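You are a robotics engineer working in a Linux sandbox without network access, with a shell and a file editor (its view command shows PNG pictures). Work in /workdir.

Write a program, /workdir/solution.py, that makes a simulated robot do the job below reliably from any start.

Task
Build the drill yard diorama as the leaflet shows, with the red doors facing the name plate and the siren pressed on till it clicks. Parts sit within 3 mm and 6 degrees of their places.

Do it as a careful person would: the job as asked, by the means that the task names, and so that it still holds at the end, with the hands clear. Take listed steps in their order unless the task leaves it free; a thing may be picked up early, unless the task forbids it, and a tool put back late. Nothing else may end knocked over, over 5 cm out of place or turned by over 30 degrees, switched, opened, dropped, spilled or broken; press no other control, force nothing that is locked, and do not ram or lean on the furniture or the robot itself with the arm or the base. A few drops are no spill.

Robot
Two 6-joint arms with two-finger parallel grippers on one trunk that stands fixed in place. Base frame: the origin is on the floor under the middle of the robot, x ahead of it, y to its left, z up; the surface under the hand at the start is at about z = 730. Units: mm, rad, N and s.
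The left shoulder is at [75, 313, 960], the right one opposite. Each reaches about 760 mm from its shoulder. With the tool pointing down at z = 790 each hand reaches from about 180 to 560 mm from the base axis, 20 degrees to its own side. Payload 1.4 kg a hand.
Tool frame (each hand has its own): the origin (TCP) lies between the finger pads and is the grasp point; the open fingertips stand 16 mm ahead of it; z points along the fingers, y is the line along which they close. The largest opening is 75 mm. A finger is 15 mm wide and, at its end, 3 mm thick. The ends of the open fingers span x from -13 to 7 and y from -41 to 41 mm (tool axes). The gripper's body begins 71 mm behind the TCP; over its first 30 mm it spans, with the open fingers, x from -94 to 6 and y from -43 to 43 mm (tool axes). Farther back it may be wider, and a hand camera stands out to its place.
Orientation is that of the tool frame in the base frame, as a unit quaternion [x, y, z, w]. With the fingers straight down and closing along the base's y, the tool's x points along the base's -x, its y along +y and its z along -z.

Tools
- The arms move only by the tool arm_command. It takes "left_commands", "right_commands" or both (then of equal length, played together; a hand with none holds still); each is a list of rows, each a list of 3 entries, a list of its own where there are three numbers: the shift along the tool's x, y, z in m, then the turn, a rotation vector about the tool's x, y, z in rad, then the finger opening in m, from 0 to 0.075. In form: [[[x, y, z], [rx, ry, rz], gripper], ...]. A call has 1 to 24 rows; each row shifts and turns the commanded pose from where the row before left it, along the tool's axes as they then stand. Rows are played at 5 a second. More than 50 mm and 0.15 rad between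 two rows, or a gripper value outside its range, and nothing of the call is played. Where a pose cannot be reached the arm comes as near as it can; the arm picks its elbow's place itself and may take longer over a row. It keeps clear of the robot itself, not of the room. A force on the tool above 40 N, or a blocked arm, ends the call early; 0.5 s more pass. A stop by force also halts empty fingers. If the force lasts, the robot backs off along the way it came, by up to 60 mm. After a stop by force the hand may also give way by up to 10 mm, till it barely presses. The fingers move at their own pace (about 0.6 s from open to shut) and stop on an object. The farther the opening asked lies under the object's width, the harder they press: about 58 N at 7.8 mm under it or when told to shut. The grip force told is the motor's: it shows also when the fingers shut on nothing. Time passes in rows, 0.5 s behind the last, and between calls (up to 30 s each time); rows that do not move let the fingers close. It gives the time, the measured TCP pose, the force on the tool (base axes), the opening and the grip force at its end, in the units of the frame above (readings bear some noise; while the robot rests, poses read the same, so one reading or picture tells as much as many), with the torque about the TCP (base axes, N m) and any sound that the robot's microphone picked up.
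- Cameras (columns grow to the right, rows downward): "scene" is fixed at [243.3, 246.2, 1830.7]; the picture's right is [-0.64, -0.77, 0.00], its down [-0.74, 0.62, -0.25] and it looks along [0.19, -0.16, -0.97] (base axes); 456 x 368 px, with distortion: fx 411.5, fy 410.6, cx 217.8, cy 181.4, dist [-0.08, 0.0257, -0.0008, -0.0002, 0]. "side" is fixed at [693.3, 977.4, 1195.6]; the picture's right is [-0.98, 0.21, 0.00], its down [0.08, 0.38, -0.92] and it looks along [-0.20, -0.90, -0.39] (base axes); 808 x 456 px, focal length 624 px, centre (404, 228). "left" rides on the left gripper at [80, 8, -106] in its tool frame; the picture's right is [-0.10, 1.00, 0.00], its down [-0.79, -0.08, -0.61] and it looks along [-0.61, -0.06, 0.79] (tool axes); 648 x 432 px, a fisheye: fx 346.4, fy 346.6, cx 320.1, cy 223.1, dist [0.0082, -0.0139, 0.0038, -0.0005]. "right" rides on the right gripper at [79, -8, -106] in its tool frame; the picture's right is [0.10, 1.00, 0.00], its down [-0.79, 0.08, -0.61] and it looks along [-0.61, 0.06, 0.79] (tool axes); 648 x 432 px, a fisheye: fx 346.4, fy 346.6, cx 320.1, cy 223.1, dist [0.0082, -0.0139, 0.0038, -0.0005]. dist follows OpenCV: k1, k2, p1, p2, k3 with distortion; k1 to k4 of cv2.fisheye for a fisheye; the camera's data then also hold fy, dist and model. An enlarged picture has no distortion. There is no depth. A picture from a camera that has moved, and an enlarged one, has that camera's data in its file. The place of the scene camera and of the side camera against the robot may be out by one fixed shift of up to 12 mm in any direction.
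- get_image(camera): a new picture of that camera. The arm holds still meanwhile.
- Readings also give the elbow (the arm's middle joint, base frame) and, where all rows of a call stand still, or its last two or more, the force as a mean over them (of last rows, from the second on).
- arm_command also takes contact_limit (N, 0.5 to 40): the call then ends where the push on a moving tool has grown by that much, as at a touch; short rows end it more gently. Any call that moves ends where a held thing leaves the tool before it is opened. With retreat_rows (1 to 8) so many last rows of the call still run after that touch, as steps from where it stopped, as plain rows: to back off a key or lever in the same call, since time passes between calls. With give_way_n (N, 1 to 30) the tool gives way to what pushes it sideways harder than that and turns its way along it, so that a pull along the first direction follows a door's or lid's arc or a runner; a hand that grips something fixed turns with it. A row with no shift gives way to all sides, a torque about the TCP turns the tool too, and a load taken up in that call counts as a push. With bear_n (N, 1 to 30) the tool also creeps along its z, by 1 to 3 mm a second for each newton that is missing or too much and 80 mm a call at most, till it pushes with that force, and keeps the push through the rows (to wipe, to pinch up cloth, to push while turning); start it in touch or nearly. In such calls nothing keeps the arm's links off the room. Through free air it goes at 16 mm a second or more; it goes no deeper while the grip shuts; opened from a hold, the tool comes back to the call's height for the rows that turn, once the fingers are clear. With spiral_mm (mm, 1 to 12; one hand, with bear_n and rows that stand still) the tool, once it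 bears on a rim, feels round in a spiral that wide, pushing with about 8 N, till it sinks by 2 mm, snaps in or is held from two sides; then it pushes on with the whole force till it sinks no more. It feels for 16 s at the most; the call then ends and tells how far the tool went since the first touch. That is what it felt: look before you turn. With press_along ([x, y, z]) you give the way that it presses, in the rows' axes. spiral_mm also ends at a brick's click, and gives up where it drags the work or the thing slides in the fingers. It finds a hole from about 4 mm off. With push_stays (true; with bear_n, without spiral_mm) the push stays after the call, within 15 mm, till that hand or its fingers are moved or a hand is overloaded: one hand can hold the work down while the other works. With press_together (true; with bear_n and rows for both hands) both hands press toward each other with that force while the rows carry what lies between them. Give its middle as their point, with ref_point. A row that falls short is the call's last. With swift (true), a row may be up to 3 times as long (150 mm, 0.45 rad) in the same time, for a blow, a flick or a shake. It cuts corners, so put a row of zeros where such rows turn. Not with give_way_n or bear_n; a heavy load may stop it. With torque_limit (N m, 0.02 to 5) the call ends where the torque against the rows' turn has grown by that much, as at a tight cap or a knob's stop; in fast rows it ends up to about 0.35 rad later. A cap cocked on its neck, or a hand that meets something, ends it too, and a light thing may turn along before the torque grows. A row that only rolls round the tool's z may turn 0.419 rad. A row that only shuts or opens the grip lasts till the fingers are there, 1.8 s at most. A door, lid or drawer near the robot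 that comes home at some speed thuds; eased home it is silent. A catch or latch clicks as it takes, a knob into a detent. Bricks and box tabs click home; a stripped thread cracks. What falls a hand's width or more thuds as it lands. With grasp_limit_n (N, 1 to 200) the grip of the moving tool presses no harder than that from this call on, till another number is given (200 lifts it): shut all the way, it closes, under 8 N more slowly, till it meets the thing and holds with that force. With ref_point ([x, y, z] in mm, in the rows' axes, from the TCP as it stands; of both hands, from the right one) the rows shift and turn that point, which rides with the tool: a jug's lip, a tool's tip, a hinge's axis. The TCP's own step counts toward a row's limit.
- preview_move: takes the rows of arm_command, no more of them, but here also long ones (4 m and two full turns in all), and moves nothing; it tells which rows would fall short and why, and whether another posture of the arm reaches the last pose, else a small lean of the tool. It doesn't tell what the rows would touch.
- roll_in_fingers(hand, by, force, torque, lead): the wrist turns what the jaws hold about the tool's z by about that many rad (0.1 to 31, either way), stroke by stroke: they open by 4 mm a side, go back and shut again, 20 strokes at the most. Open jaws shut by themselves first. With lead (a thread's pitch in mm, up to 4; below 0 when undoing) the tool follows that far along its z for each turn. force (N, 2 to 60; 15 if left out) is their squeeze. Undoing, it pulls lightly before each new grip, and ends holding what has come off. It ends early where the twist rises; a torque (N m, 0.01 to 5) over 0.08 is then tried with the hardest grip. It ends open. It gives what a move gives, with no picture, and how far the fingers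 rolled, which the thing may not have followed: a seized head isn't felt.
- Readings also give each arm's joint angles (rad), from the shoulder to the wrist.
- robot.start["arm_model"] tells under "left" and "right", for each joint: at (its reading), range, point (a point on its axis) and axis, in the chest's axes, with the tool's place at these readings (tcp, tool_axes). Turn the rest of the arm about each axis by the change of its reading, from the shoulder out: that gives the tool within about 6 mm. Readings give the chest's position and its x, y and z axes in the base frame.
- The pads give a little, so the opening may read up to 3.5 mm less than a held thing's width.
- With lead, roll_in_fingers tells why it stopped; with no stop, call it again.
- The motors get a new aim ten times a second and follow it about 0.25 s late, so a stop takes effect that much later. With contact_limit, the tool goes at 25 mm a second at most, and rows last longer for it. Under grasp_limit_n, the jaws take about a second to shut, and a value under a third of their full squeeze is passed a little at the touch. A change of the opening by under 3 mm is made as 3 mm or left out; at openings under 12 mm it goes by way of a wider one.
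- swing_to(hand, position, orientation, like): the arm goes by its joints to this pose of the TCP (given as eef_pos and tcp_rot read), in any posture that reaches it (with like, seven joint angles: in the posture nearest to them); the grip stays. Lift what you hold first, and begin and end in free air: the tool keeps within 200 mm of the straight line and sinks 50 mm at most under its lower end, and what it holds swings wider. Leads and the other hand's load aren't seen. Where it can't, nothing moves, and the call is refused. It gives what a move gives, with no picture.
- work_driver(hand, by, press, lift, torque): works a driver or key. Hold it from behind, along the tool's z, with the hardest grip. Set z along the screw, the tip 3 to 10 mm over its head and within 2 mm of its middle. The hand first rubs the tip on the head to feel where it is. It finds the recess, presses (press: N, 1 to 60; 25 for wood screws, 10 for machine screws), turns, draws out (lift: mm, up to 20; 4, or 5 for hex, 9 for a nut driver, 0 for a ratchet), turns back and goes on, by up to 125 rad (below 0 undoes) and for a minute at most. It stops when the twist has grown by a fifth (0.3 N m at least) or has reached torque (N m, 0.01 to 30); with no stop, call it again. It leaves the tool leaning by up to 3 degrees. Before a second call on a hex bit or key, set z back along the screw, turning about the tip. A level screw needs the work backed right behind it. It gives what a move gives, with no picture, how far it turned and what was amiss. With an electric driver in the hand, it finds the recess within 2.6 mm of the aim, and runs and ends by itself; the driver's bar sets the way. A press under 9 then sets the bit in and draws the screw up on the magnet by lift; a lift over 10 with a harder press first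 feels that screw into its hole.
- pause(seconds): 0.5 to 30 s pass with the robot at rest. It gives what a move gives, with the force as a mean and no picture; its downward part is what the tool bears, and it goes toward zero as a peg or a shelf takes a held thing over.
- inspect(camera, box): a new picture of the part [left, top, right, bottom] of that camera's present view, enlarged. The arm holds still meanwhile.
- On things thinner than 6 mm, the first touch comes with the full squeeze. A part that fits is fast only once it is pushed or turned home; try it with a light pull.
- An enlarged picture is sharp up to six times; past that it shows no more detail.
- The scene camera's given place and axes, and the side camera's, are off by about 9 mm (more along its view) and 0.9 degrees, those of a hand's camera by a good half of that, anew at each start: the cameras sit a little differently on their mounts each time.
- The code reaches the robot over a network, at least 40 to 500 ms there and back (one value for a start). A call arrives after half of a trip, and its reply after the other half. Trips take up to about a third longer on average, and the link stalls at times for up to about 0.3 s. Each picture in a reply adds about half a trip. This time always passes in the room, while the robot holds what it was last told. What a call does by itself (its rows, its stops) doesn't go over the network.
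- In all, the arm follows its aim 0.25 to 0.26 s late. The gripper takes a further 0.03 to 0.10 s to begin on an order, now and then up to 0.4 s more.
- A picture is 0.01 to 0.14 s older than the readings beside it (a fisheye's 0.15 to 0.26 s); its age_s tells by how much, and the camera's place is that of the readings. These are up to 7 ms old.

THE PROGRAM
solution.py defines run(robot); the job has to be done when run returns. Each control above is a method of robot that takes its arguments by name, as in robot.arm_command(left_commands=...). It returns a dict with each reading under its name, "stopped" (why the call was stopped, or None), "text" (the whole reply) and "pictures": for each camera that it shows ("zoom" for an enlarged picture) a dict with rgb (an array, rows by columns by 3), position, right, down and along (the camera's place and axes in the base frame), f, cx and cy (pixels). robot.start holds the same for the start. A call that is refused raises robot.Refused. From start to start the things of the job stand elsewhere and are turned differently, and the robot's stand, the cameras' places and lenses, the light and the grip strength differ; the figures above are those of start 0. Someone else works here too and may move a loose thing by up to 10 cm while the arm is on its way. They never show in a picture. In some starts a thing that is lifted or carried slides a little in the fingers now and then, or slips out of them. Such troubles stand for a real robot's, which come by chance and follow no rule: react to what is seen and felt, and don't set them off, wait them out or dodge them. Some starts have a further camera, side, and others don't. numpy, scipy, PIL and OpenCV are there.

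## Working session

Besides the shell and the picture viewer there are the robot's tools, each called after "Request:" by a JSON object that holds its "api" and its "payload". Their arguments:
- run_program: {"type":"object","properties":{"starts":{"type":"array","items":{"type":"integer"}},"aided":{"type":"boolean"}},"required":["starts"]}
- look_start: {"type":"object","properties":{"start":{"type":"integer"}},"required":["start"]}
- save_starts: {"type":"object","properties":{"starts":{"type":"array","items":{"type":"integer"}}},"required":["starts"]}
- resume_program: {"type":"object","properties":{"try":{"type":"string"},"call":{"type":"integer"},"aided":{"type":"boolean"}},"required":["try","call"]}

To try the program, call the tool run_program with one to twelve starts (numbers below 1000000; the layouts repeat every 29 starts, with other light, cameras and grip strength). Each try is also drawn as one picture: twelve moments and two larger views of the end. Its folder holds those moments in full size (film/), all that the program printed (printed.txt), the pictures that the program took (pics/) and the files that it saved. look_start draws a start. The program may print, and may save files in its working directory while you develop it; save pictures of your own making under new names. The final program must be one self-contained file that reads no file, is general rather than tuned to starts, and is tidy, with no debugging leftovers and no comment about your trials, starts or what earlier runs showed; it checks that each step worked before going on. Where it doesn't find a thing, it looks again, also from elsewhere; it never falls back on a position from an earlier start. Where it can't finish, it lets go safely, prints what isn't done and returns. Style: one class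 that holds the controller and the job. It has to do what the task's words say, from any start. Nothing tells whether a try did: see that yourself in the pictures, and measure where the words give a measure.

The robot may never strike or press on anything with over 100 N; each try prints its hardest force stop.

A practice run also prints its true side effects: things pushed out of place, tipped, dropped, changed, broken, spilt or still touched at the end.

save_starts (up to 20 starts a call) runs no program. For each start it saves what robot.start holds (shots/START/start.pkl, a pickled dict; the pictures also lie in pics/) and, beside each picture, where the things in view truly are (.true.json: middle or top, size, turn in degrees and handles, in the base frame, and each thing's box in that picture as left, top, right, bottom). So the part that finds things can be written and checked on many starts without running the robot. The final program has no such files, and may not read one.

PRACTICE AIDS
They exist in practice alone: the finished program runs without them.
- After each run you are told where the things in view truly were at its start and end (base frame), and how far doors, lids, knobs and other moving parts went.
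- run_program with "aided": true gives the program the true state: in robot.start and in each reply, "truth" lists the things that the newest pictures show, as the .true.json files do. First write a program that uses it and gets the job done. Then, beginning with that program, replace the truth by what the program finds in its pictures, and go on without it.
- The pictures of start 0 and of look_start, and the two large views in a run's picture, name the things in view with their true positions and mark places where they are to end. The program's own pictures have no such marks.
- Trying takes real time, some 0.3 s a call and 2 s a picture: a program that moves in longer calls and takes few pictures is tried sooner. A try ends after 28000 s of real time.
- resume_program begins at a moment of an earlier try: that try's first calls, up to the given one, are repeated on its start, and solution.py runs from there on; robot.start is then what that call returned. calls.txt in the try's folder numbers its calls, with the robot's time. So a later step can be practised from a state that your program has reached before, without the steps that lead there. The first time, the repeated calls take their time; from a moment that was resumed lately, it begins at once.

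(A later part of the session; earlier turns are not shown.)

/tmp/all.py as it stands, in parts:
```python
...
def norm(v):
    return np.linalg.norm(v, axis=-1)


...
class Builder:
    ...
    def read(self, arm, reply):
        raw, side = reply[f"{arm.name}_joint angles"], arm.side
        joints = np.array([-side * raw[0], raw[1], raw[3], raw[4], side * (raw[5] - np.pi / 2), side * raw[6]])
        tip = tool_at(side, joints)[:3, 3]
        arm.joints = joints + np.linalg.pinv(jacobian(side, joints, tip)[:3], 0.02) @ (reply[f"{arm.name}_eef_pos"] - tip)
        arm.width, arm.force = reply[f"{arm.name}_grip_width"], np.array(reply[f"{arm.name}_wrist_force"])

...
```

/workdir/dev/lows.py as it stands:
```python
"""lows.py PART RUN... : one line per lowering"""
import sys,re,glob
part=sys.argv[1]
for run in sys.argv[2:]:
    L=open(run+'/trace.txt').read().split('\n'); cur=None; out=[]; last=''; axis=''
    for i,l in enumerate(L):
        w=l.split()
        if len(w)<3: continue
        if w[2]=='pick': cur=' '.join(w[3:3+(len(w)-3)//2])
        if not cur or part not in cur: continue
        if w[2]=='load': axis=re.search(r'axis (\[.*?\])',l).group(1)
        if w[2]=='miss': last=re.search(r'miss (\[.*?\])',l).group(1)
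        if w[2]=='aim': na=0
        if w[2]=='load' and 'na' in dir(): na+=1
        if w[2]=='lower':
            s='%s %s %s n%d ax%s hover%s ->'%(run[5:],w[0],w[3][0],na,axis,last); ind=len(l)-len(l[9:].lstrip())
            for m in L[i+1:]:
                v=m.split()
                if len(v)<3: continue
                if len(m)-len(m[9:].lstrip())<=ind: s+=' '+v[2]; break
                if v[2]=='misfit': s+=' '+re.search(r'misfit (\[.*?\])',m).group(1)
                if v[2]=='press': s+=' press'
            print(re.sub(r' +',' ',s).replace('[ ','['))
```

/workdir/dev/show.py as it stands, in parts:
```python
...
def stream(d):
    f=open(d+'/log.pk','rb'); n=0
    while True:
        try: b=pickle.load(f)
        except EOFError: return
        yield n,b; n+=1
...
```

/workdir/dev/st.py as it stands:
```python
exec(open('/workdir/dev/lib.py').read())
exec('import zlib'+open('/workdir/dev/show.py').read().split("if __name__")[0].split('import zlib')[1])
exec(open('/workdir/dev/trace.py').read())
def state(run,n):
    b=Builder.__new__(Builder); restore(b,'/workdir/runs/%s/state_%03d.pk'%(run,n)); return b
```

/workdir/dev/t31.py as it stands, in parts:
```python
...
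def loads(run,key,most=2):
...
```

```bash
cd /workdir; python3 dev/lows.py house runs/025_start144 runs/025_start142 | cut -c1-150; python3 dev/lows.py roof runs/025_start140 | cut -c1-150;  python3 dev/lows.py butt runs/025_start145 | cut -c1-150; grep -E "^ *(5[89]|6[0-9]|7[0-9]) " runs/025_start144/trace.txt | cut -c1-170
```

```text
025_start144 73 r n1 ax[-76 -30 -57] hover[1.1 0.7 1.1] -> [-0.4 -0.8 6.7] [0.2 -0.9 4.1] [-0.1 0. 4.2] aim
025_start144 81 r n1 ax[-84 -30 -45] hover[-0.2 -0.8 0.7] -> [0.5 0.9 7.4] [0.6 4.2 7.9] aim
025_start144 93 r n4 ax[-86 -31 -42] hover[0.8 0.8 1.3] -> [0.3 1.1 12. ] [4.9 2.7 8.8] aim
025_start144 103 r n3 ax[-85 -30 -42] hover[-1.1 0.1 -0.8] -> [1.3 0.5 9.8] [0.4 6.1 10.2] aim
025_start144 113 r n3 ax[-83 -30 -46] hover[-0.5 0.4 0.3] -> [1.6 0.6 11.4] [4.4 2.1 7.7] !!
025_start144 126 r n3 ax[-84 -30 -45] hover[1.3 0.6 0.4] -> [-0.6 -0.8 8.7] [0.6 2. 8.5] [1. 2.1 7.8] aim
025_start144 138 r n3 ax[-86 -30 -42] hover[-0.8 -0.7 -2.3] -> [1. 2.2 10.7] [5.3 5.4 11.4] aim
025_start144 152 r n5 ax[-83 -30 -46] hover[0.1 0.1 -0.6] -> [1.2 -0.4 7.9] [-0.8 4.1 8.2] aim
025_start144 160 r n2 ax[-85 -30 -43] hover[0.9 0.1 0.5] -> [0.1 1.9 7.5] [0.5 2.3 7.6] [1.4 4.3 8. ] aim
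025_start144 170 r n2 ax[-85 -30 -44] hover[1.1 0.2 1.2] -> [0.1 -0.2 6.6] [-0.8 4.4 8.7] !!
025_start142 123 r n3 ax[-80 -17 -57] hover[1. 0.9 1.3] -> [0.4 0.3 10.9] [4.1 1.8 8.7] aim
025_start142 131 r n2 ax[-81 -17 -56] hover[0. -0.8 1.2] -> [1.6 1.9 11. ] [4.2 2.6 8.5] aim
025_start142 139 r n2 ax[-82 -17 -55] hover[0.6 -0.2 1.4] -> [0.7 0.8 10.8] [2.6 0.9 8.1] aim
025_start142 149 r n3 ax[-82 -17 -54] hover[0.1 1. 0. ] -> [1. -0.6 11. ] [0.6 1.3 5.9] [1.6 1.1 5.6] aim
025_start142 161 r n3 ax[-83 -16 -54] hover[0.1 -0.8 -2.2] -> [1.3 1.6 13.8] [4.7 2.7 8.8] !!
025_start142 172 r n2 ax[-83 -16 -53] hover[0.1 0.5 -0.4] -> [-0.1 -0.5 7.9] [2.5 -1.2 1.2] release
025_start140 120 l n2 ax[-33 5 -94] hover[0.5 0.3 -1. ] -> [-0.2 1.1 7.6] [-0.2 -0.9 7.2] [-0.1 -0.7 6.9] aim
025_start140 140 l n7 ax[-70 6 -71] hover[-2.2 2.3 -2.5] -> [4.8 -4.8 11.4] aim
025_start140 156 l n7 ax[-78 5 -63] hover[2.4 -0. -1. ] -> [-1.8 0.6 1. ] [-4.1 -9.1 23.3] aim
025_start140 166 l n3 ax[-79 2 -61] hover[-0.7 -0.7 0.2] -> [1.2 0.5 8.9] [1.5 -3. 0.3] aim
025_start140 182 l n6 ax[-88 0 -48] hover[1.3 -0.5 0.9] -> [-0.5 -0.3 8.2] [2.6 -3.7 9.1] !!
025_start140 197 l n4 ax[-88 -1 -47] hover[-0.9 -0.2 -1.5] -> [1.1 0.4 8.1] [3.3 -4.1 9. ] aim
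025_start140 205 l n2 ax[-89 0 -46] hover[-0.4 -0.2 -0.5] -> [0.9 0. 8.2] [2.1 -4.2 8.8] aim
025_start140 217 l n4 ax[-92 0 -40] hover[0.1 0.2 -1.6] -> [-0.6 -0.7 9.5] [1.1 0.2 0.8] [0.1 -2.7 9.5] aim
025_start140 231 l n4 ax[-92 2 -40] hover[0.6 0.1 -0.8] -> [-0.9 -0.2 8. ] [3.4 -4.2 10.4] aim
025_start140 245 l n5 ax[-91 -1 -41] hover[-0.6 0. -1.2] -> [0.1 0.5 8.7] [-0.2 -3.5 7.1] !!
025_start140 257 l n2 ax[-93 1 -38] hover[-2.7 -0.2 -1. ] -> [5.8 0.3 5.4] [8.6 3.9 5.7] aim
025_start140 267 l n3 ax[-91 1 -42] hover[-3.1 -1.9 -1. ] -> [5.4 1.9 4.6] [6.9 3.1 5. ] aim
025_start140 283 l n6 ax[-90 1 -45] hover[1.7 0.9 -0.3] -> [2.6 1.2 4.7] [1.4 -0.5 7.9] [7.3 1.8 10.4] aim
025_start140 303 l n7 ax[-85 1 -52] hover[-0.1 1.4 -4. ] -> [4. 0.5 6.2] [4.3 0.4 5.7] [4. 0.5 5.2] release
025_start140 329 l n2 ax[-51 1 -86] hover[-0.5 0.6 -1.6] -> [-0.9 0.3 4.4] [0. -0.3 0.5] release
025_start140 447 l n3 ax[-14 -1 -99] hover[0.9 -0.8 2.4] -> [0.7 0.7 5.3] [2.5 -0.7 1. ] release
025_start145 60 l n1 ax[45 -5 -89] hover[0.1 -0.4 0.5] -> [-1.2 1.9 7.8] [2. 0.3 6.1] [2.3 0.1 6.2] aim
025_start145 75 l n2 ax[45 -3 -89] hover[0. -0.3 2.3] -> [1.3 -0.8 7.4] [6.3 3. 5.8] aim
025_start145 87 l n2 ax[45 -1 -90] hover[-1.3 0.3 -0.7] -> [2.3 -0.7 9.7] [4.3 1.3 8.8] aim
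025_start145 102 l n3 ax[46 -2 -89] hover[0.5 -0.4 3.3] -> [1.4 -0.1 8.7] [5.4 2.2 7.1] aim
025_start145 117 l n3 ax[45 -2 -89] hover[0.5 -0.1 2.2] -> [1.3 -0.7 9.8] [3.1 -0.9 9.8] !!
025_start145 143 l n5 ax[46 -7 -89] hover[0.2 -0.2 -1.5] -> [0.7 0.1 8.8] [2.6 -2.2 7. ] aim
025_start145 170 l n7 ax[46 -3 -89] hover[-0.4 -1.6 -0.1] -> [0.6 1.2 9. ] [1.3 -2.6 8.2] aim
025_start145 194 l n6 ax[46 -4 -89] hover[1.2 -0.5 0.8] -> [0.2 -0.1 9.9] [2.2 -1.9 9.3] aim
025_start145 206 l n2 ax[46 -5 -89] hover[0.3 -0.2 -0.2] -> [0.7 -0. 8.5] [1.4 -2.4 7.6] aim
025_start145 221 l n3 ax[46 -2 -89] hover[-0.8 -0.7 -0. ] -> [3.4 -0.1 10.1] !!
025_start145 238 l n3 ax[46 -3 -89] hover[-2.2 0.7 -1.5] -> [5.1 -0.3 5.5] [4.6 0. 5.9] [4.3 0.4 5.4] release
025_start145 271 l n2 ax[-39 0 -92] hover[-0.3 -0.2 1.4] -> [0.2 0.3 8.1] [0.1 0.2 1.3] release
 58    81    misfit [ 0.3 -0.3 -1.1] 0.8d
 58    81  SEATED water butt
 58    81  pick pump house pump house
 58    81   plan_pick pump house pump house 
 58    81     -> right at [629.1 -44.1 731.9] pinch [-0.  0. 36.] tilt 51 askew
 61    92   see right base 0.49/194 3.3mm 0.5d; pump h 0.50/203 1.8mm 0.6d; NO window 0.19/49 0.1mm 0.0d; NO roof d 0.20/168 0.1mm 0.0d
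 63    94   see right base 0.45/211 1.7mm 0.3d; board 0.31/63 1.8mm 0.3d; pump h 0.31/230 3.6mm 0.9d
 63    94     miss [ 0.6  4.4 -2.9] [-0.4  0.3  1.1] 3.9 step [  0  12   0 -25  25   0]
 64    97     miss [-0.5  2.2  4. ] [-1.5  0.3  0.6] 2.6 step [ 0 -4  0  0 14  0]
 65    98     miss [-3.5  0.7 -4.6] [-2.1  1.2  0.3] 3.7 step [ 10   0   0  20 -30   4]
 66    99     miss [-4.1 -0.5 -3. ] [-0.9  1.6  0.4] 3.8 step [ 0  0  0 20  2  0]
 67   101   grip 0 -> 57.7
 69   103   see right base 0.49/200 0.7mm 0.1d
 69   103     load 0.37 [11.8  4.3 24.3] axis [-76 -30 -58] anchor [12.1  0.1 24.9]
 69   103  put right
 69   103   plan_put right 
 69   103     -> base [480.9  71.6 752. ] tilt 55
 71   107   see right base 0.42/226 3.8mm 0.8d; NO roof 0.49/23 0.1mm 0.0d
 71   107     load 0.34 [11.7  4.5 24.3] axis [-76 -30 -57] anchor [11.8  4.3 24.3]
 71   107   aim right 
 73   109    see right base 0.40/230 0.5mm 0.2d
 73   109      load 0.30 [11.8  4.4 24.3] axis [-76 -30 -57] anchor [11.8  4.3 24.3]
 73   109      miss [1.1 0.7 1.1] [ 0.5 -0.4  0.2] 1.4 step [ 0  0  0 -6  0  0]
 73   109   lower right 
 75   112    see right base 0.41/230 1.0mm 0.1d
 75   112      load 0.32 [12.1  4.3 24.4] axis [-77 -30 -57] anchor [11.8  4.3 24.3]
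 75   112      misfit [-0.4 -0.8  6.7] 1.3d
 75   112      miss [ 0.4  0.8 -9.2] [ 1.  -0.8  0.5] 11.6 step [  0  25   0 -25   5   9]
 77   114    see right base 0.40/227 0.9mm 0.2d; NO roof 0.50/13 0.0mm 0.0d
 77   114      load 0.32 [13.4  4.3 24.1] axis [-80 -30 -52] anchor [13.4  4.3 24.1]
 77   114      misfit [ 0.2 -0.9  4.1] 4.4d
 77   114      miss [-0.2  0.9 -6.6] [ 4.3 -0.5  0.4] 9.1 step [   0    0  100 -180   -7  -39]
 79   117    see right base 0.38/218 2.8mm 0.5d
 79   117      load 0.36 [13.6  4.5 22.7] axis [-84 -31 -45] anchor [13.6  4.3 22.8]
 79   117      misfit [-0.1  0.   4.2] 5.3d
 79   117   aim right 
```

```bash
cd /workdir; cat > dev/moved.py <<'E'
"""moved.py RUN [from to] : when things truly moved (per truth in the replies)"""
exec(open('/workdir/dev/st.py').read())
last={}; a,b=(int(sys.argv[2]),int(sys.argv[3])) if len(sys.argv)>2 else (0,1e9); only=sys.argv[4] if len(sys.argv)>4 else ''
for n,x in stream('/workdir/runs/'+sys.argv[1]):
    if n>b: break
    name,k,r=pickle.loads(zlib.decompress(x)); seen={}
    for t in r.get('truth') or []: seen.setdefault(t['name'],[]).append(t)
    for nm,ts in seen.items():
        for t in ts:
            c=np.array(t['centre']); old=last.setdefault(nm,[]); d=[norm(c-o) for o in old]
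            if not d or min(d)>2.5:
                if d and n>=a and only in nm: print(n,nm[-13:],c.astype(int),'yaw',int(t.get('yaw',0)),'tilt',t.get('tilt'),end=' | ')
                old.append(c); del old[:-(2 if 'window' in nm or 'post' in nm else 1)]
print()
E
python3 dev/moved.py 025_start144 58 235 butt;  python3 dev/moved.py 025_start144 170 235 "p house"; python3 dev/show.py 025_start144 77 85 142 174
```

```text
176 el water butt [499  -4 775] yaw 70 tilt 19 | 
171 el pump house [489  75 788] yaw -91 tilt 1 | 173 el pump house [489  79 789] yaw -91 tilt 1 | 175 el pump house [490  80 815] yaw -91 tilt 1 | 176 el pump house [286 162 764] yaw -63 tilt 88 | 177 el pump house [277 160 762] yaw -60 tilt 84 | 195 el pump house [261 139 761] yaw -26 tilt 88 | 202 el pump house [247 103 756] yaw -22 tilt 90 | 209 el pump house [226 104 756] yaw -18 tilt 90 | 216 el pump house [218  93 756] yaw -28 tilt 90 | 223 el pump house [208  81 756] yaw -38 tilt 90 | 
```

View /tmp/s.png

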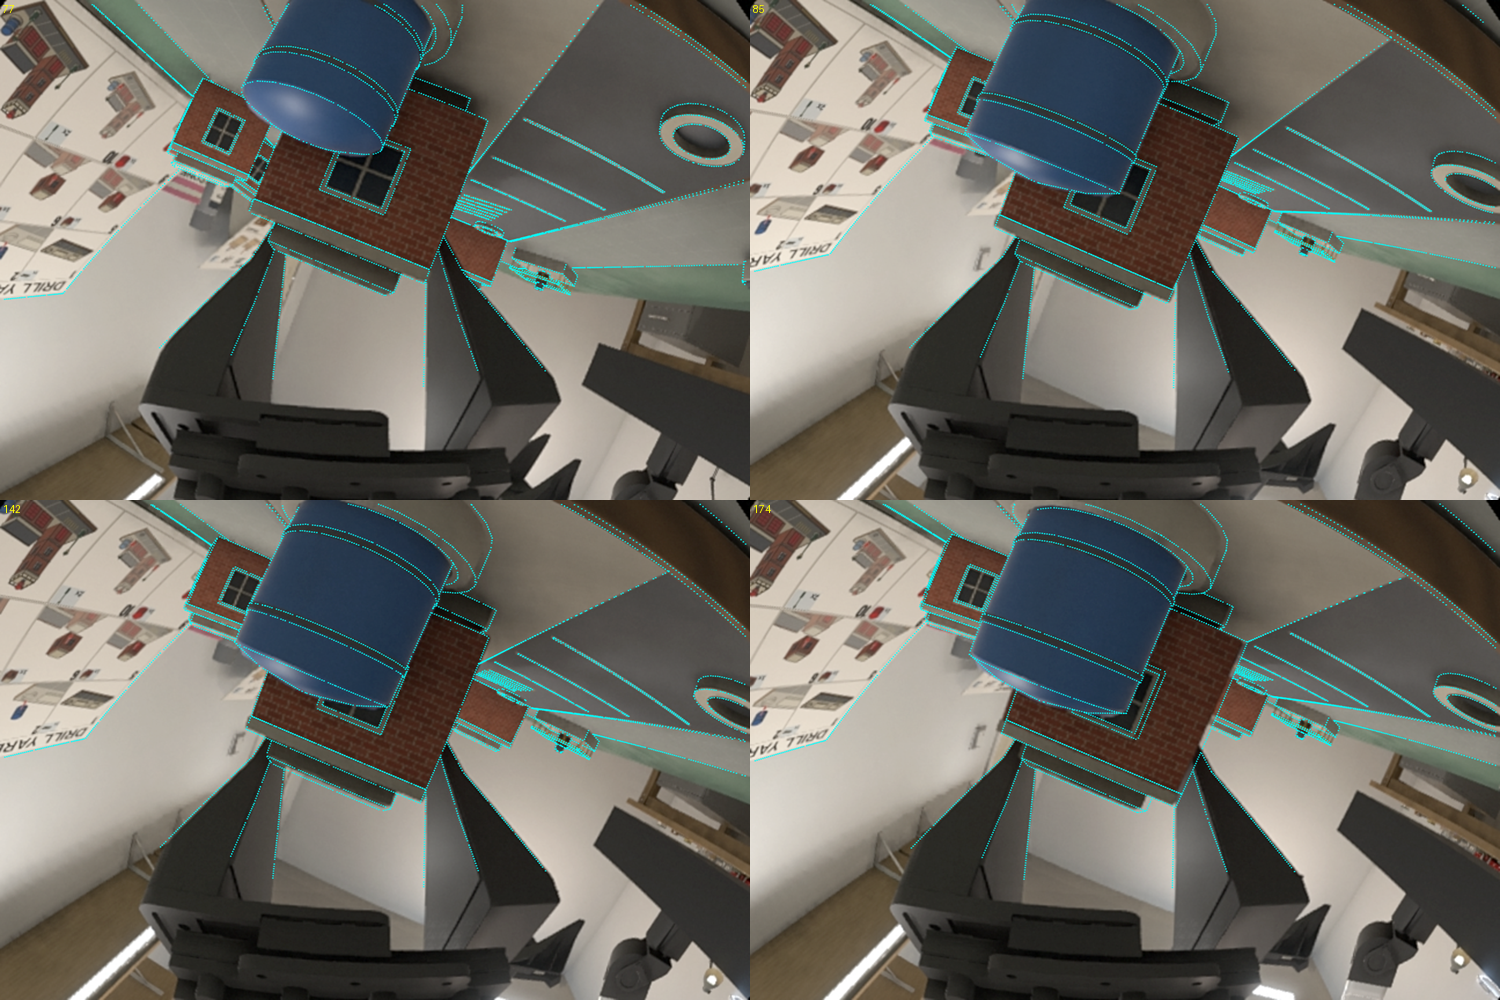

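```bash
cd /workdir; python3 dev/moved.py 025_start141 236 400; grep -E "^ *(24[4-9]|2[5-7][0-9]|28[0-5]) " runs/025_start141/trace.txt | grep -v " see " | cut -c1-170 | head -70
```

```text
237 window storey [640 276 789] yaw -125 tilt 11 | 239 window storey [655 112 759] yaw 88 tilt 180 | 239 window storey [438 251 777] yaw 99 tilt 20 | 246 window storey [654 116 759] yaw 87 tilt 180 | 256 window storey [654 135 759] yaw 96 tilt 180 | 256 window storey [438 252 777] yaw 99 tilt 20 | 257 window storey [654 118 759] yaw 98 tilt 180 | 262 window storey [654 122 759] yaw 94 tilt 180 | 262 window storey [438 252 777] yaw 99 tilt 20 | 265 window storey [654 130 759] yaw 87 tilt 180 | 266 el pump house [473  75 786] yaw -87 tilt 12 | 266 mp house roof [467  75 818] yaw 93 tilt 12 | 270 el pump house [461  74 785] yaw -85 tilt 10 | 270 mp house roof [455  73 818] yaw 95 tilt 10 | 271 el pump house [453  70 785] yaw -81 tilt 10 | 271 mp house roof [447  69 818] yaw 99 tilt 10 | 280 window storey [441 252 777] yaw 99 tilt 20 | 281 window storey [443 252 799] yaw 99 tilt 20 | 282 window storey [654 130 759] yaw 87 tilt 180 | 283 ground storey [486 186 786] yaw -88 tilt 9 | 283 window storey [461 180 884] yaw -116 tilt 4 | 284 window storey [485 178 853] yaw -91 tilt 1 | 285 window storey [654 130 759] yaw 87 tilt 180 | 286 window storey [487 177 844] yaw -90 tilt 1 | 302 window storey [486 175 842] yaw -91 tilt 1 | 303 window storey [654 130 759] yaw 87 tilt 180 | 306 window storey [488 177 843] yaw -90 tilt 1 | 317 window storey [487 180 842] yaw -90 tilt 0 | 318 window storey [654 130 759] yaw 87 tilt 180 | 318 window storey [487 177 843] yaw -90 tilt 1 | 326 ground storey [487 183 786] yaw -90 tilt 9 | 326 window storey [487 174 843] yaw -91 tilt 2 | 327 window storey [654 130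 759] yaw 87 tilt 180 | 330 window storey [489 176 844] yaw -90 tilt 1 | 334 window storey [487 176 842] yaw -91 tilt 1 | 335 window storey [654 130 759] yaw 87 tilt 180 | 338 window storey [490 175 863] yaw -91 tilt 1 | 339 window storey [475 176 885] yaw 106 tilt 5 | 340 window storey [654 130 759] yaw 87 tilt 180 | 340 window storey [483 170 847] yaw 90 tilt 2 | 342 window storey [487 171 843] yaw 90 tilt 1 | 343 window storey [654 130 759] yaw 87 tilt 180 | 348 window storey [487 176 842] yaw 89 tilt 1 | 362 window storey [486 179 841] yaw 90 tilt 1 | 363 window storey [654 130 759] yaw 87 tilt 180 | 364 ground storey [487 180 786] yaw -90 tilt 8 | 364 window storey [487 173 842] yaw 90 tilt 1 | 368 window storey [487 180 840] yaw 90 tilt 1 | 369 window storey [654 130 759] yaw 87 tilt 180 | 370 ground storey [487 175 782] yaw -90 tilt 0 | 370 window storey [489 172 842] yaw 90 tilt 4 | 372 window storey [490 175 843] yaw 90 tilt 3 | 373 window storey [654 130 759] yaw 87 tilt 180 | 374 window storey [488 177 841] yaw 90 tilt 3 | 376 window storey [486 177 833] yaw 90 tilt 3 | 377 window storey [654 130 759] yaw 87 tilt 180 | 
244   430   found ('window storey', [643, 100, 756], -1.0)
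244   430  pick window storey window storey
244   430   plan_pick window storey window storey 
244   430   shove window storey window storey
244   430    plan_shove window storey window storey
244   430      -> right [661.  71. 756.] [0.1 1.  0. ] 20 tilt 48 to [639.7 116.7 756. ]
251   449    grip 0 -> 0.4
252   449  pick window storey window storey
252   449   plan_pick window storey window storey 
252   449   shove window storey window storey
252   449    plan_shove window storey window storey
252   449      -> left [629.1 144.4 752.6] [-0.4 -0.9  0. ] 20 tilt 48 to [643.5 104.6 752.6]
259   468    grip 0 -> 0.4
260   468  pick window storey window storey
260   468   plan_pick window storey window storey 
260   468   shove window storey window storey
260   468    plan_shove window storey window storey
260   468      -> right [649.3  75.5 751.1] [-0.1  1.   0. ] 40 tilt 48 to [643.  143.3 751.1]
263   480   !! RuntimeError('the right arm is held back')
263   480  withdraw left
264   482   grip 35 -> 35.1
264   482  withdraw right
265   483   grip 35 -> 35.1
266   485  pick window storey window storey
266   485   plan_pick window storey window storey 
266   485   shove window storey window storey
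266   485    plan_shove window storey window storey
266   485      -> right [649.3  75.5 751.1] [-0.1  1.   0. ] 40 tilt 48 to [643.  143.3 751.1]
268   489   !! RuntimeError('the right arm is held back')
268   489  withdraw left
268   489  withdraw right
269   491   grip 35 -> 34.7
270   492  pick window storey window storey
270   492   plan_pick window storey window storey 
270   492   shove window storey window storey
270   492    plan_shove window storey window storey
270   492      -> left [644.1 131.5 751.1] [ 0.1 -1.   0. ] 20 tilt 20 to [648.6  83.6 751.1]
273   503  pick window storey window storey
273   503   plan_pick window storey window storey 
273   503     -> left at [434.4 231.5 744. ] pinch [ 0.  0. 26.] tilt 13 
278   514     miss [ 1.9 -3.6  1.1] [ 0.1 -0.7 -0.1] 3.5 step [ -9   0   0 -10   0   7]
279   516     miss [-1.3 -0.6  0.9] [0.2 0.  0.1] 1.2 step [ 0  0  0  4 -4  0]
280   519   grip 0 -> 55.8
282   520     load 0.30 [0.5 0.1 8.7] axis [ 12   1 -99] anchor [ 0.5 -0.   8.9]
282   520  put left
282   520   plan_put left 
282   520     -> ground storey [480.8 164.7 796.8] tilt 8
285   529     load 0.30 [0.5 0.1 8.7] axis [ 12   1 -99] anchor [0.5 0.1 8.7]
285   529   aim left 
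```

```bash
cd /workdir; ls; ls dev; wc -l src/*.py; ls runs | tail -12
```

```text
__pycache__
build.sh
dev
pics
runs
shots
solution.py
src
start0
F.json
P.json
__pycache__
bias.py
drops.py
e1.py
e2.py
e3.py
e4.py
ed.py
events.py
final.py
fing.py
geo.pkl
geo.py
good_023.py
inhand.py
jresp.py
kin.py
lib.py
lows.py
mont.py
moved.py
opt.py
ov.py
ov.sh
ovtest.py
par.py
plantest.py
plot.py
rec.py
replay.py
sheet.py
show.py
slides.py
st.py
t1.py
t10.py
t11.py
t12.py
t13.py
t14.py
t15.py
t16.py
t17.py
t18.py
t19.py
t2.py
t20.py
t21.py
t22.py
t23.py
t24.py
t25.py
t26.py
t27.py
t3.py
t30.py
t31.py
t32.py
t33.py
t34.py
t35.py
t4.py
t41.py
t42.py
t5.py
t6.py
t7.py
t8.py
t9.py
tail_body.py
tail_collect.py
tail_dev.py
trace.py
tru.py
tt.py
vtest.py
    95 src/a_geom.py
    55 src/b_shapes.py
   184 src/b_things.py
   313 src/c_vision.py
   175 src/d_arm.py
   129 src/e_belief.py
   193 src/f_motion.py
   356 src/g_look.py
   156 src/h_plan.py
   240 src/i_hands.py
    98 src/j_job.py
     4 src/z_run.py
  1998 total
023_start138
023_start139
024_start120
024_start125
024_start128
024_start139
025_start140
025_start141
025_start142
025_start143
025_start144
025_start145
```

```bash
cd /workdir; cat src/i_hands.py
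```

```text
    # ------------------------------------------------------------ handling

    def backed(self, part, tool):
        """The tool's pose, in a part's frame, drawn back till the fingertips are clear of the part."""
        return tool @ shift(0, 0, -min(34 - at(inv(tool), part.sort.corners)[:, 2].min(), 65))

    def pick(self, part, step):
        sort = part.sort
        shunned = list(self.tried)
        for _ in range(3):
            plan, planned = self.plan_pick(part, step, shunned), self.where(part)
            if not plan:
                return self.shove(part, step)
            arm, take, hold = plan
            self.tried = shunned + [planned @ take]
            self.travel(arm, joints_for(arm.side, planned @ self.backed(part, take)), opening_for(sort))
            self.check(arm, part)
            if part.sort is not sort:
                raise RuntimeError(f"that is no {sort.name}")
            if close(planned, self.where(part), 8, 8) and np.isfinite(
                    self.costs_at(arm, part, self.where(part)[None], take[None], 0.5)[0, 0, 0]):
                break
        else:
            raise RuntimeError(f"the {sort.name} is hard to get at")
        self.line(arm, self.where(part) @ self.backed(part, take), shift(0, 0, 1) @ self.where(part) @ take)
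        self.loosen(part, 1, 1.5)
        if not self.look(arm.camera, part)[1][0]:
            raise RuntimeError(f"the {sort.name} is not between the fingers")
        for left in (3, 2, 1, 0):
            turns, miss = self.nudge(arm, self.where(arm) @ shift(PINCH), self.where(part) @ take @ shift(PINCH),
                                     (1.2, 1 + take[2, 3] / 30, 2, 2))
            if miss > 12 or miss > 5 and not left:
                raise RuntimeError(f"the fingers do not get round the {sort.name}")
            if miss < 1.6 or not (left and turns.any()):
                break
            self.follow(arm, self.posture(arm) + turns, pace=8)
        self.grip(arm, 0, grasp_limit_n=CARRYING_GRIP)
        if not -4.5 < arm.width - sort.width < 7:
            raise RuntimeError(f"the fingers have not met the {sort.name}")
        pinned = sort is SIREN and sits(sort, self.where(part), self.seat(step))
        arm.load, arm.step, arm.hold = part, step, pinched(inv(self.where(arm)) @ self.where(part) @ take) @ inv(hold)
        self.move_node(part, self.where(arm) @ arm.hold, spread(0.01, 0.001), arm)
        if pinned:  # lifting it could take the deck along
            self.press(arm)
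            return self.release(arm, self.bearer(step))
        part.clicked, part.presses, arm.bias, arm.misses, self.tried = False, 0, np.zeros(3), 0, []
        self.line(arm, shift(0, 0, 24) @ self.where(arm))
        self.see_load(arm, None, spread(1, 2) if np.allclose(take, hold) else spread(5, 7))
        arm.hold = part.T

    def shove(self, part, step):
        """Push a part that no hand can take, with the tip of the shut fingers."""
        part.shoved += 1
        if part.shoved > 5:
            raise RuntimeError(f"no hand can take the {part.sort.name} to its place")
        arm, tools, push = self.plan_shove(part, step)
        planned = self.where(part)
        self.travel(arm, joints_for(arm.side, tools[0]), 0)
        self.check(arm, part)
        if close(planned, self.where(part), 8, 8):
            moved = shift((self.where(part) - planned)[:3, 3])
            above, start, end = moved @ tools
            self.line(arm, above, start)
            self.line(arm, end, pace=6)
            self.move_node(part, moved @ push.place, spread((6, 6, 2), (3, 3, 9)), self.board)
            back = shift(-10 * push.way) @ end
            self.line(arm, back, shift(0, 0, 30) @ back)
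            self.grip(arm, 75 * (self.gaps(arm, self.posture(arm)[None], hand_balls(0, 75), self.obstacles())[0] > 8))
            self.check(arm, part)

    def fit_load(self, view, arm, hold, doubt):
        """Fit the load from one way of lying in the fingers, out of which it may have slid down or swung."""
        sort, tool = arm.load.sort, self.where(arm)
        T, pivot, aside = tool @ hold, at(tool, PINCH), unit(np.cross(tool[:3, 1], Z))
        axes, ray = np.c_[aside, tool[:3, 1], np.cross(aside, tool[:3, 1])], unit(at(T, sort.middle) - view.T[:3, 3])
        swing = np.clip(6.7 * (1 - (ray @ T[:3, 2]) ** 2), 0.4, 2) if sort.round else 5
        prior = doubt + spread((0.6, 0.35, 3), (1, swing, 1), axes)
        pull = np.linalg.inv(prior[:3, :3])
        prior[:3, :3] += sort.round * 36 * np.outer(ray, ray)
        found = self.rate(view, sort, T, self.scenery(arm.camera, arm.load), pivot, prior, shade=1.1)
        if sort.round:  # its size in the picture tells its distance only roughly
            farther, roughly = ray @ pull @ (at(found.T @ inv(T), pivot) - pivot) / (ray @ pull @ ray), 2.8 if sort is SIREN else 1
            found.T = shift(-ray * np.clip(farther, -roughly, roughly)) @ found.T
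        found.T = inv(tool) @ alike(sort, found.T, T)
        return found

    def see_load(self, arm, bearer=None, doubt=0):
        """Find how the load lies in the fingers now, and where its bearer is."""
        part, beside = arm.load, [self.base, bearer or self.base]
        view, there = self.look(arm.camera, *beside)
        if part.sort.round:
            view = self.look(arm.camera, *beside, points=self.around(part, 16))[0]
        found = self.fit_load(view, arm, arm.hold, doubt)
        if found.score < 0.7 * part.score or not close(found.T, arm.hold, 3, 8):
            down = -Z @ self.where(arm)[:3, :3] * (1, 0, 1)
            slips = [shift(down * drop) @ about(PINCH, np.r_[0, 0, 0, Y * swing * DEG]) @ arm.hold for drop, swing in SLIPS]
            best = max((self.fit_load(view, arm, way, 0) for way in (found.T, *slips)), key=lambda guess: guess.merit)
            found = best if best.merit > 1.4 * found.merit else found
            if found.score < 0.04:
                raise RuntimeError(f"the {part.sort.name} is not to be seen in the fingers")
            arm.hold = pinched(found.T @ inv(arm.hold)) @ arm.hold
        part.T, part.score = shift(arm.bias) @ found.T, found.score
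        if bearer and bearer is not self.board and not (bearer.known and any(there)):
            self.base.known = there[0]
            raise RuntimeError(f"the place for the {part.sort.name} is not to be seen")

    def put(self, arm):
        """Set the load into its seat or, if it is not held rightly for that, down on the board."""
        part, below, shunned = arm.load, arm.step.below, list(self.tried)
        for _ in range(3):
            target, planned = len(shunned) < 3 and (not below or below.part) and self.plan_put(arm, shunned), part.T
            if not target:
                return self.set_down(arm)
            self.tried = shunned + [self.over(target, 0) @ inv(part.T)]
            self.travel(arm, joints_for(arm.side, self.over(target, target.depth + 16) @ inv(part.T)))
            self.see_load(arm, target.bearer)
            if close(planned, part.T, 4, 6):
                break
        for _ in range(5):
            self.aim(arm, target)
            if self.lower(arm, target):
                return self.release(arm, target.bearer)
        raise RuntimeError(f"the {part.sort.name} does not go into its place")

    def over(self, target, height):
        return shift(0, 0, height) @ self.where(target.bearer) @ target.site

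    def aim(self, arm, target):
        """Bring the load to hover where the lifting joint alone will lower it into the mouth of its seat."""
        part = arm.load

        def hover():
            mouth = self.over(target, target.depth)
            way = self.sinking(arm, mouth[:3, 3])[1]
            return shift(-HOVER * way) @ alike(part.sort, mouth, self.where(part)), way

        self.line(arm, hover()[0] @ inv(part.T))
        for left in range(6, -1, -1):
            self.see_load(arm, target.bearer)
            goal, way = hover()
            turns, miss = self.nudge(arm, self.where(part), goal, (target.play / 3, 2, 1.4, 1.1), way)
            if miss < 2.2 - 0.08 * left or not (left and turns.any()):
                return
            self.follow(arm, self.posture(arm) + turns, pace=8)

    def lower(self, arm, target):
        """Let the load down and push it home. Returns whether it is home."""
        part = arm.load
        drop = self.where(part)[2, 3] - self.over(target, target.depth)[2, 3] + 4
        self.follow(arm, self.posture(arm) + drop * self.sinking(arm, self.where(part)[:3, 3])[0], pace=4, free=False)
        for left, most in ((2, 2), (1, 3.2), (0, 2 + target.depth / 3 if target.depth else 12)):
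            self.see_load(arm, target.bearer)
            T, seat = self.where(part), self.over(target, 0)
            if part.sort.round and target.depth:  # its distance from the camera is not known exactly
                ray = unit(T[:3, 3] - self.where(arm.camera)[:3, 3])
                level = ray[:2] @ ray[:2] + 1e-6
                T = shift(ray * np.clip(ray[:2] @ (seat - T)[:2, 3] / level, -4 * level, 4 * level)) @ T
            aside, above, askew = misfit(part.sort, T, seat)
            aside -= 2 * (part.sort is POST and above < target.depth / 2)  # it can only be so low inside its socket
            if part.sort is SIREN and target.depth:
                if aside < target.play + 0.8 and -2 < above < target.depth - 2.8:
                    return self.press(arm)
            elif aside < target.play + 0.6 and above < most and askew < (5 if target.depth else 12):
                part.T = inv(self.where(arm)) @ T
                return True
            if aside > target.play + 0.3 or not left:
                if left < 2:
                    self.second_guess(arm, target)
                return False
            goal = alike(part.sort, self.over(target, -2.5), self.where(part))
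            turns, _ = self.nudge(arm, self.where(part), goal, (0.8, 0.8, 1.2, 1.5))
            self.follow(arm, self.posture(arm) + turns, pace=4, free=False)

    def second_guess(self, arm, target):
        """A load that was well aimed and has come down on the rim is not quite where it seems to be.

        The height of a round one tells its distance from the camera. If that was not it, try each side in turn.
        """
        down = -self.where(arm)[2, :3]
        high = self.where(arm.load)[2, 3] - self.over(target, target.depth + 0.5)[2, 3]
        if arm.load.sort.round and abs(high) < 5:
            arm.bias += GAZE * np.clip(0.7 * high / max(GAZE @ down, 0.3), -3, 3)
        last, now = SEARCH[np.array([max(arm.misses - 1, 0), arm.misses]) % len(SEARCH)]
        arm.bias += (now - last) @ [unit(np.cross(Y, down)), Y]
        arm.misses += 1

    def press(self, arm):
        """Push the load straight down, harder and harder, till it clicks. Returns whether it has stayed on its pin."""
        part = arm.load
        part.presses += 1
        self.grip(arm, 0, grasp_limit_n=PRESSING_GRIP)
        rest, start = arm.joints + arm.sag, self.where(part)[:3, 3]
        yielding = -jacobian(arm.side, self.posture(arm), start)[2] / STIFFNESS
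        for force in range(5, 48, 3):
            if not self.attempt(self.send, arm, [rest + force * yielding] * 2) or part.clicked or arm.force[2] > 36:
                break
            moved = self.where(part)[:3, 3] - start
            if norm(moved[:2]) > 3 + force / 8 or moved[2] < -6 - force / 6:
                self.send(arm, [rest] * 2)
                return False
        return True

    def release(self, arm, bearer):
        part = arm.load
        self.ease(arm)
        T, tool = self.where(part), inv(part.T)
        self.grip(arm, opening_for(part.sort))
        self.move_node(part, T, spread(1.5, 2), bearer)
        arm.load, self.tried = None, []
        part.stops.append(T)
        self.line(arm, self.where(part) @ self.backed(part, tool))
        self.check(arm, part)

    def withdraw(self, arm):
        """After a setback: write off a load that has gone, and get the hand into free air."""
        if arm.load and arm.width < 3:
            self.lose(arm.load)
        if not arm.load and arm.opening < 30:
            self.grip(arm, min(75, max(arm.width + 20, 35)))
        if np.abs(arm.joints - PARKED[arm.name]).max() > 0.1 and self.where(arm)[2, 3] < TABLE_Z + 280:
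            back = joints_for(arm.side, shift(0, 0, 4) @ self.where(arm) @ shift(0, 0, -40))
            if not arm.load and np.isfinite(strain(back - self.offsets(arm))):
                self.follow(arm, back, 14)
            else:
                self.rise(arm, 25)

    def set_down(self, arm):
        """Give a load up: lay it on a free spot of the board, in one of its rests or else leaning as it is held."""
        part, held = arm.load, pose(self.where(arm.load)[:3, :3])
        for rests in (part.sort.rests[part.sort is POST:], [shift(0, 0, -at(held, part.sort.corners)[:, 2].min()) @ held]):
            places = np.array(self.rests_for(part, rests))
            tools = places[:, None] @ part.sort.turns @ inv(part.T)
            costs = self.costs_at(arm, part, places, inv(part.T)[None], 0)[..., 0] - 2 * places[:, None, 2, 2]
            if np.isfinite(costs.min()):
                self.tried.append(tools.reshape(-1, 4, 4)[(costs + self.shunning(tools, self.tried)).argmin()])
                self.travel(arm, joints_for(arm.side, shift(0, 0, 24) @ self.tried[-1]))
                self.line(arm, self.tried[-1])
                return self.release(arm, self.board)
        raise RuntimeError(f"there is no place for the {part.sort.name}")
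```

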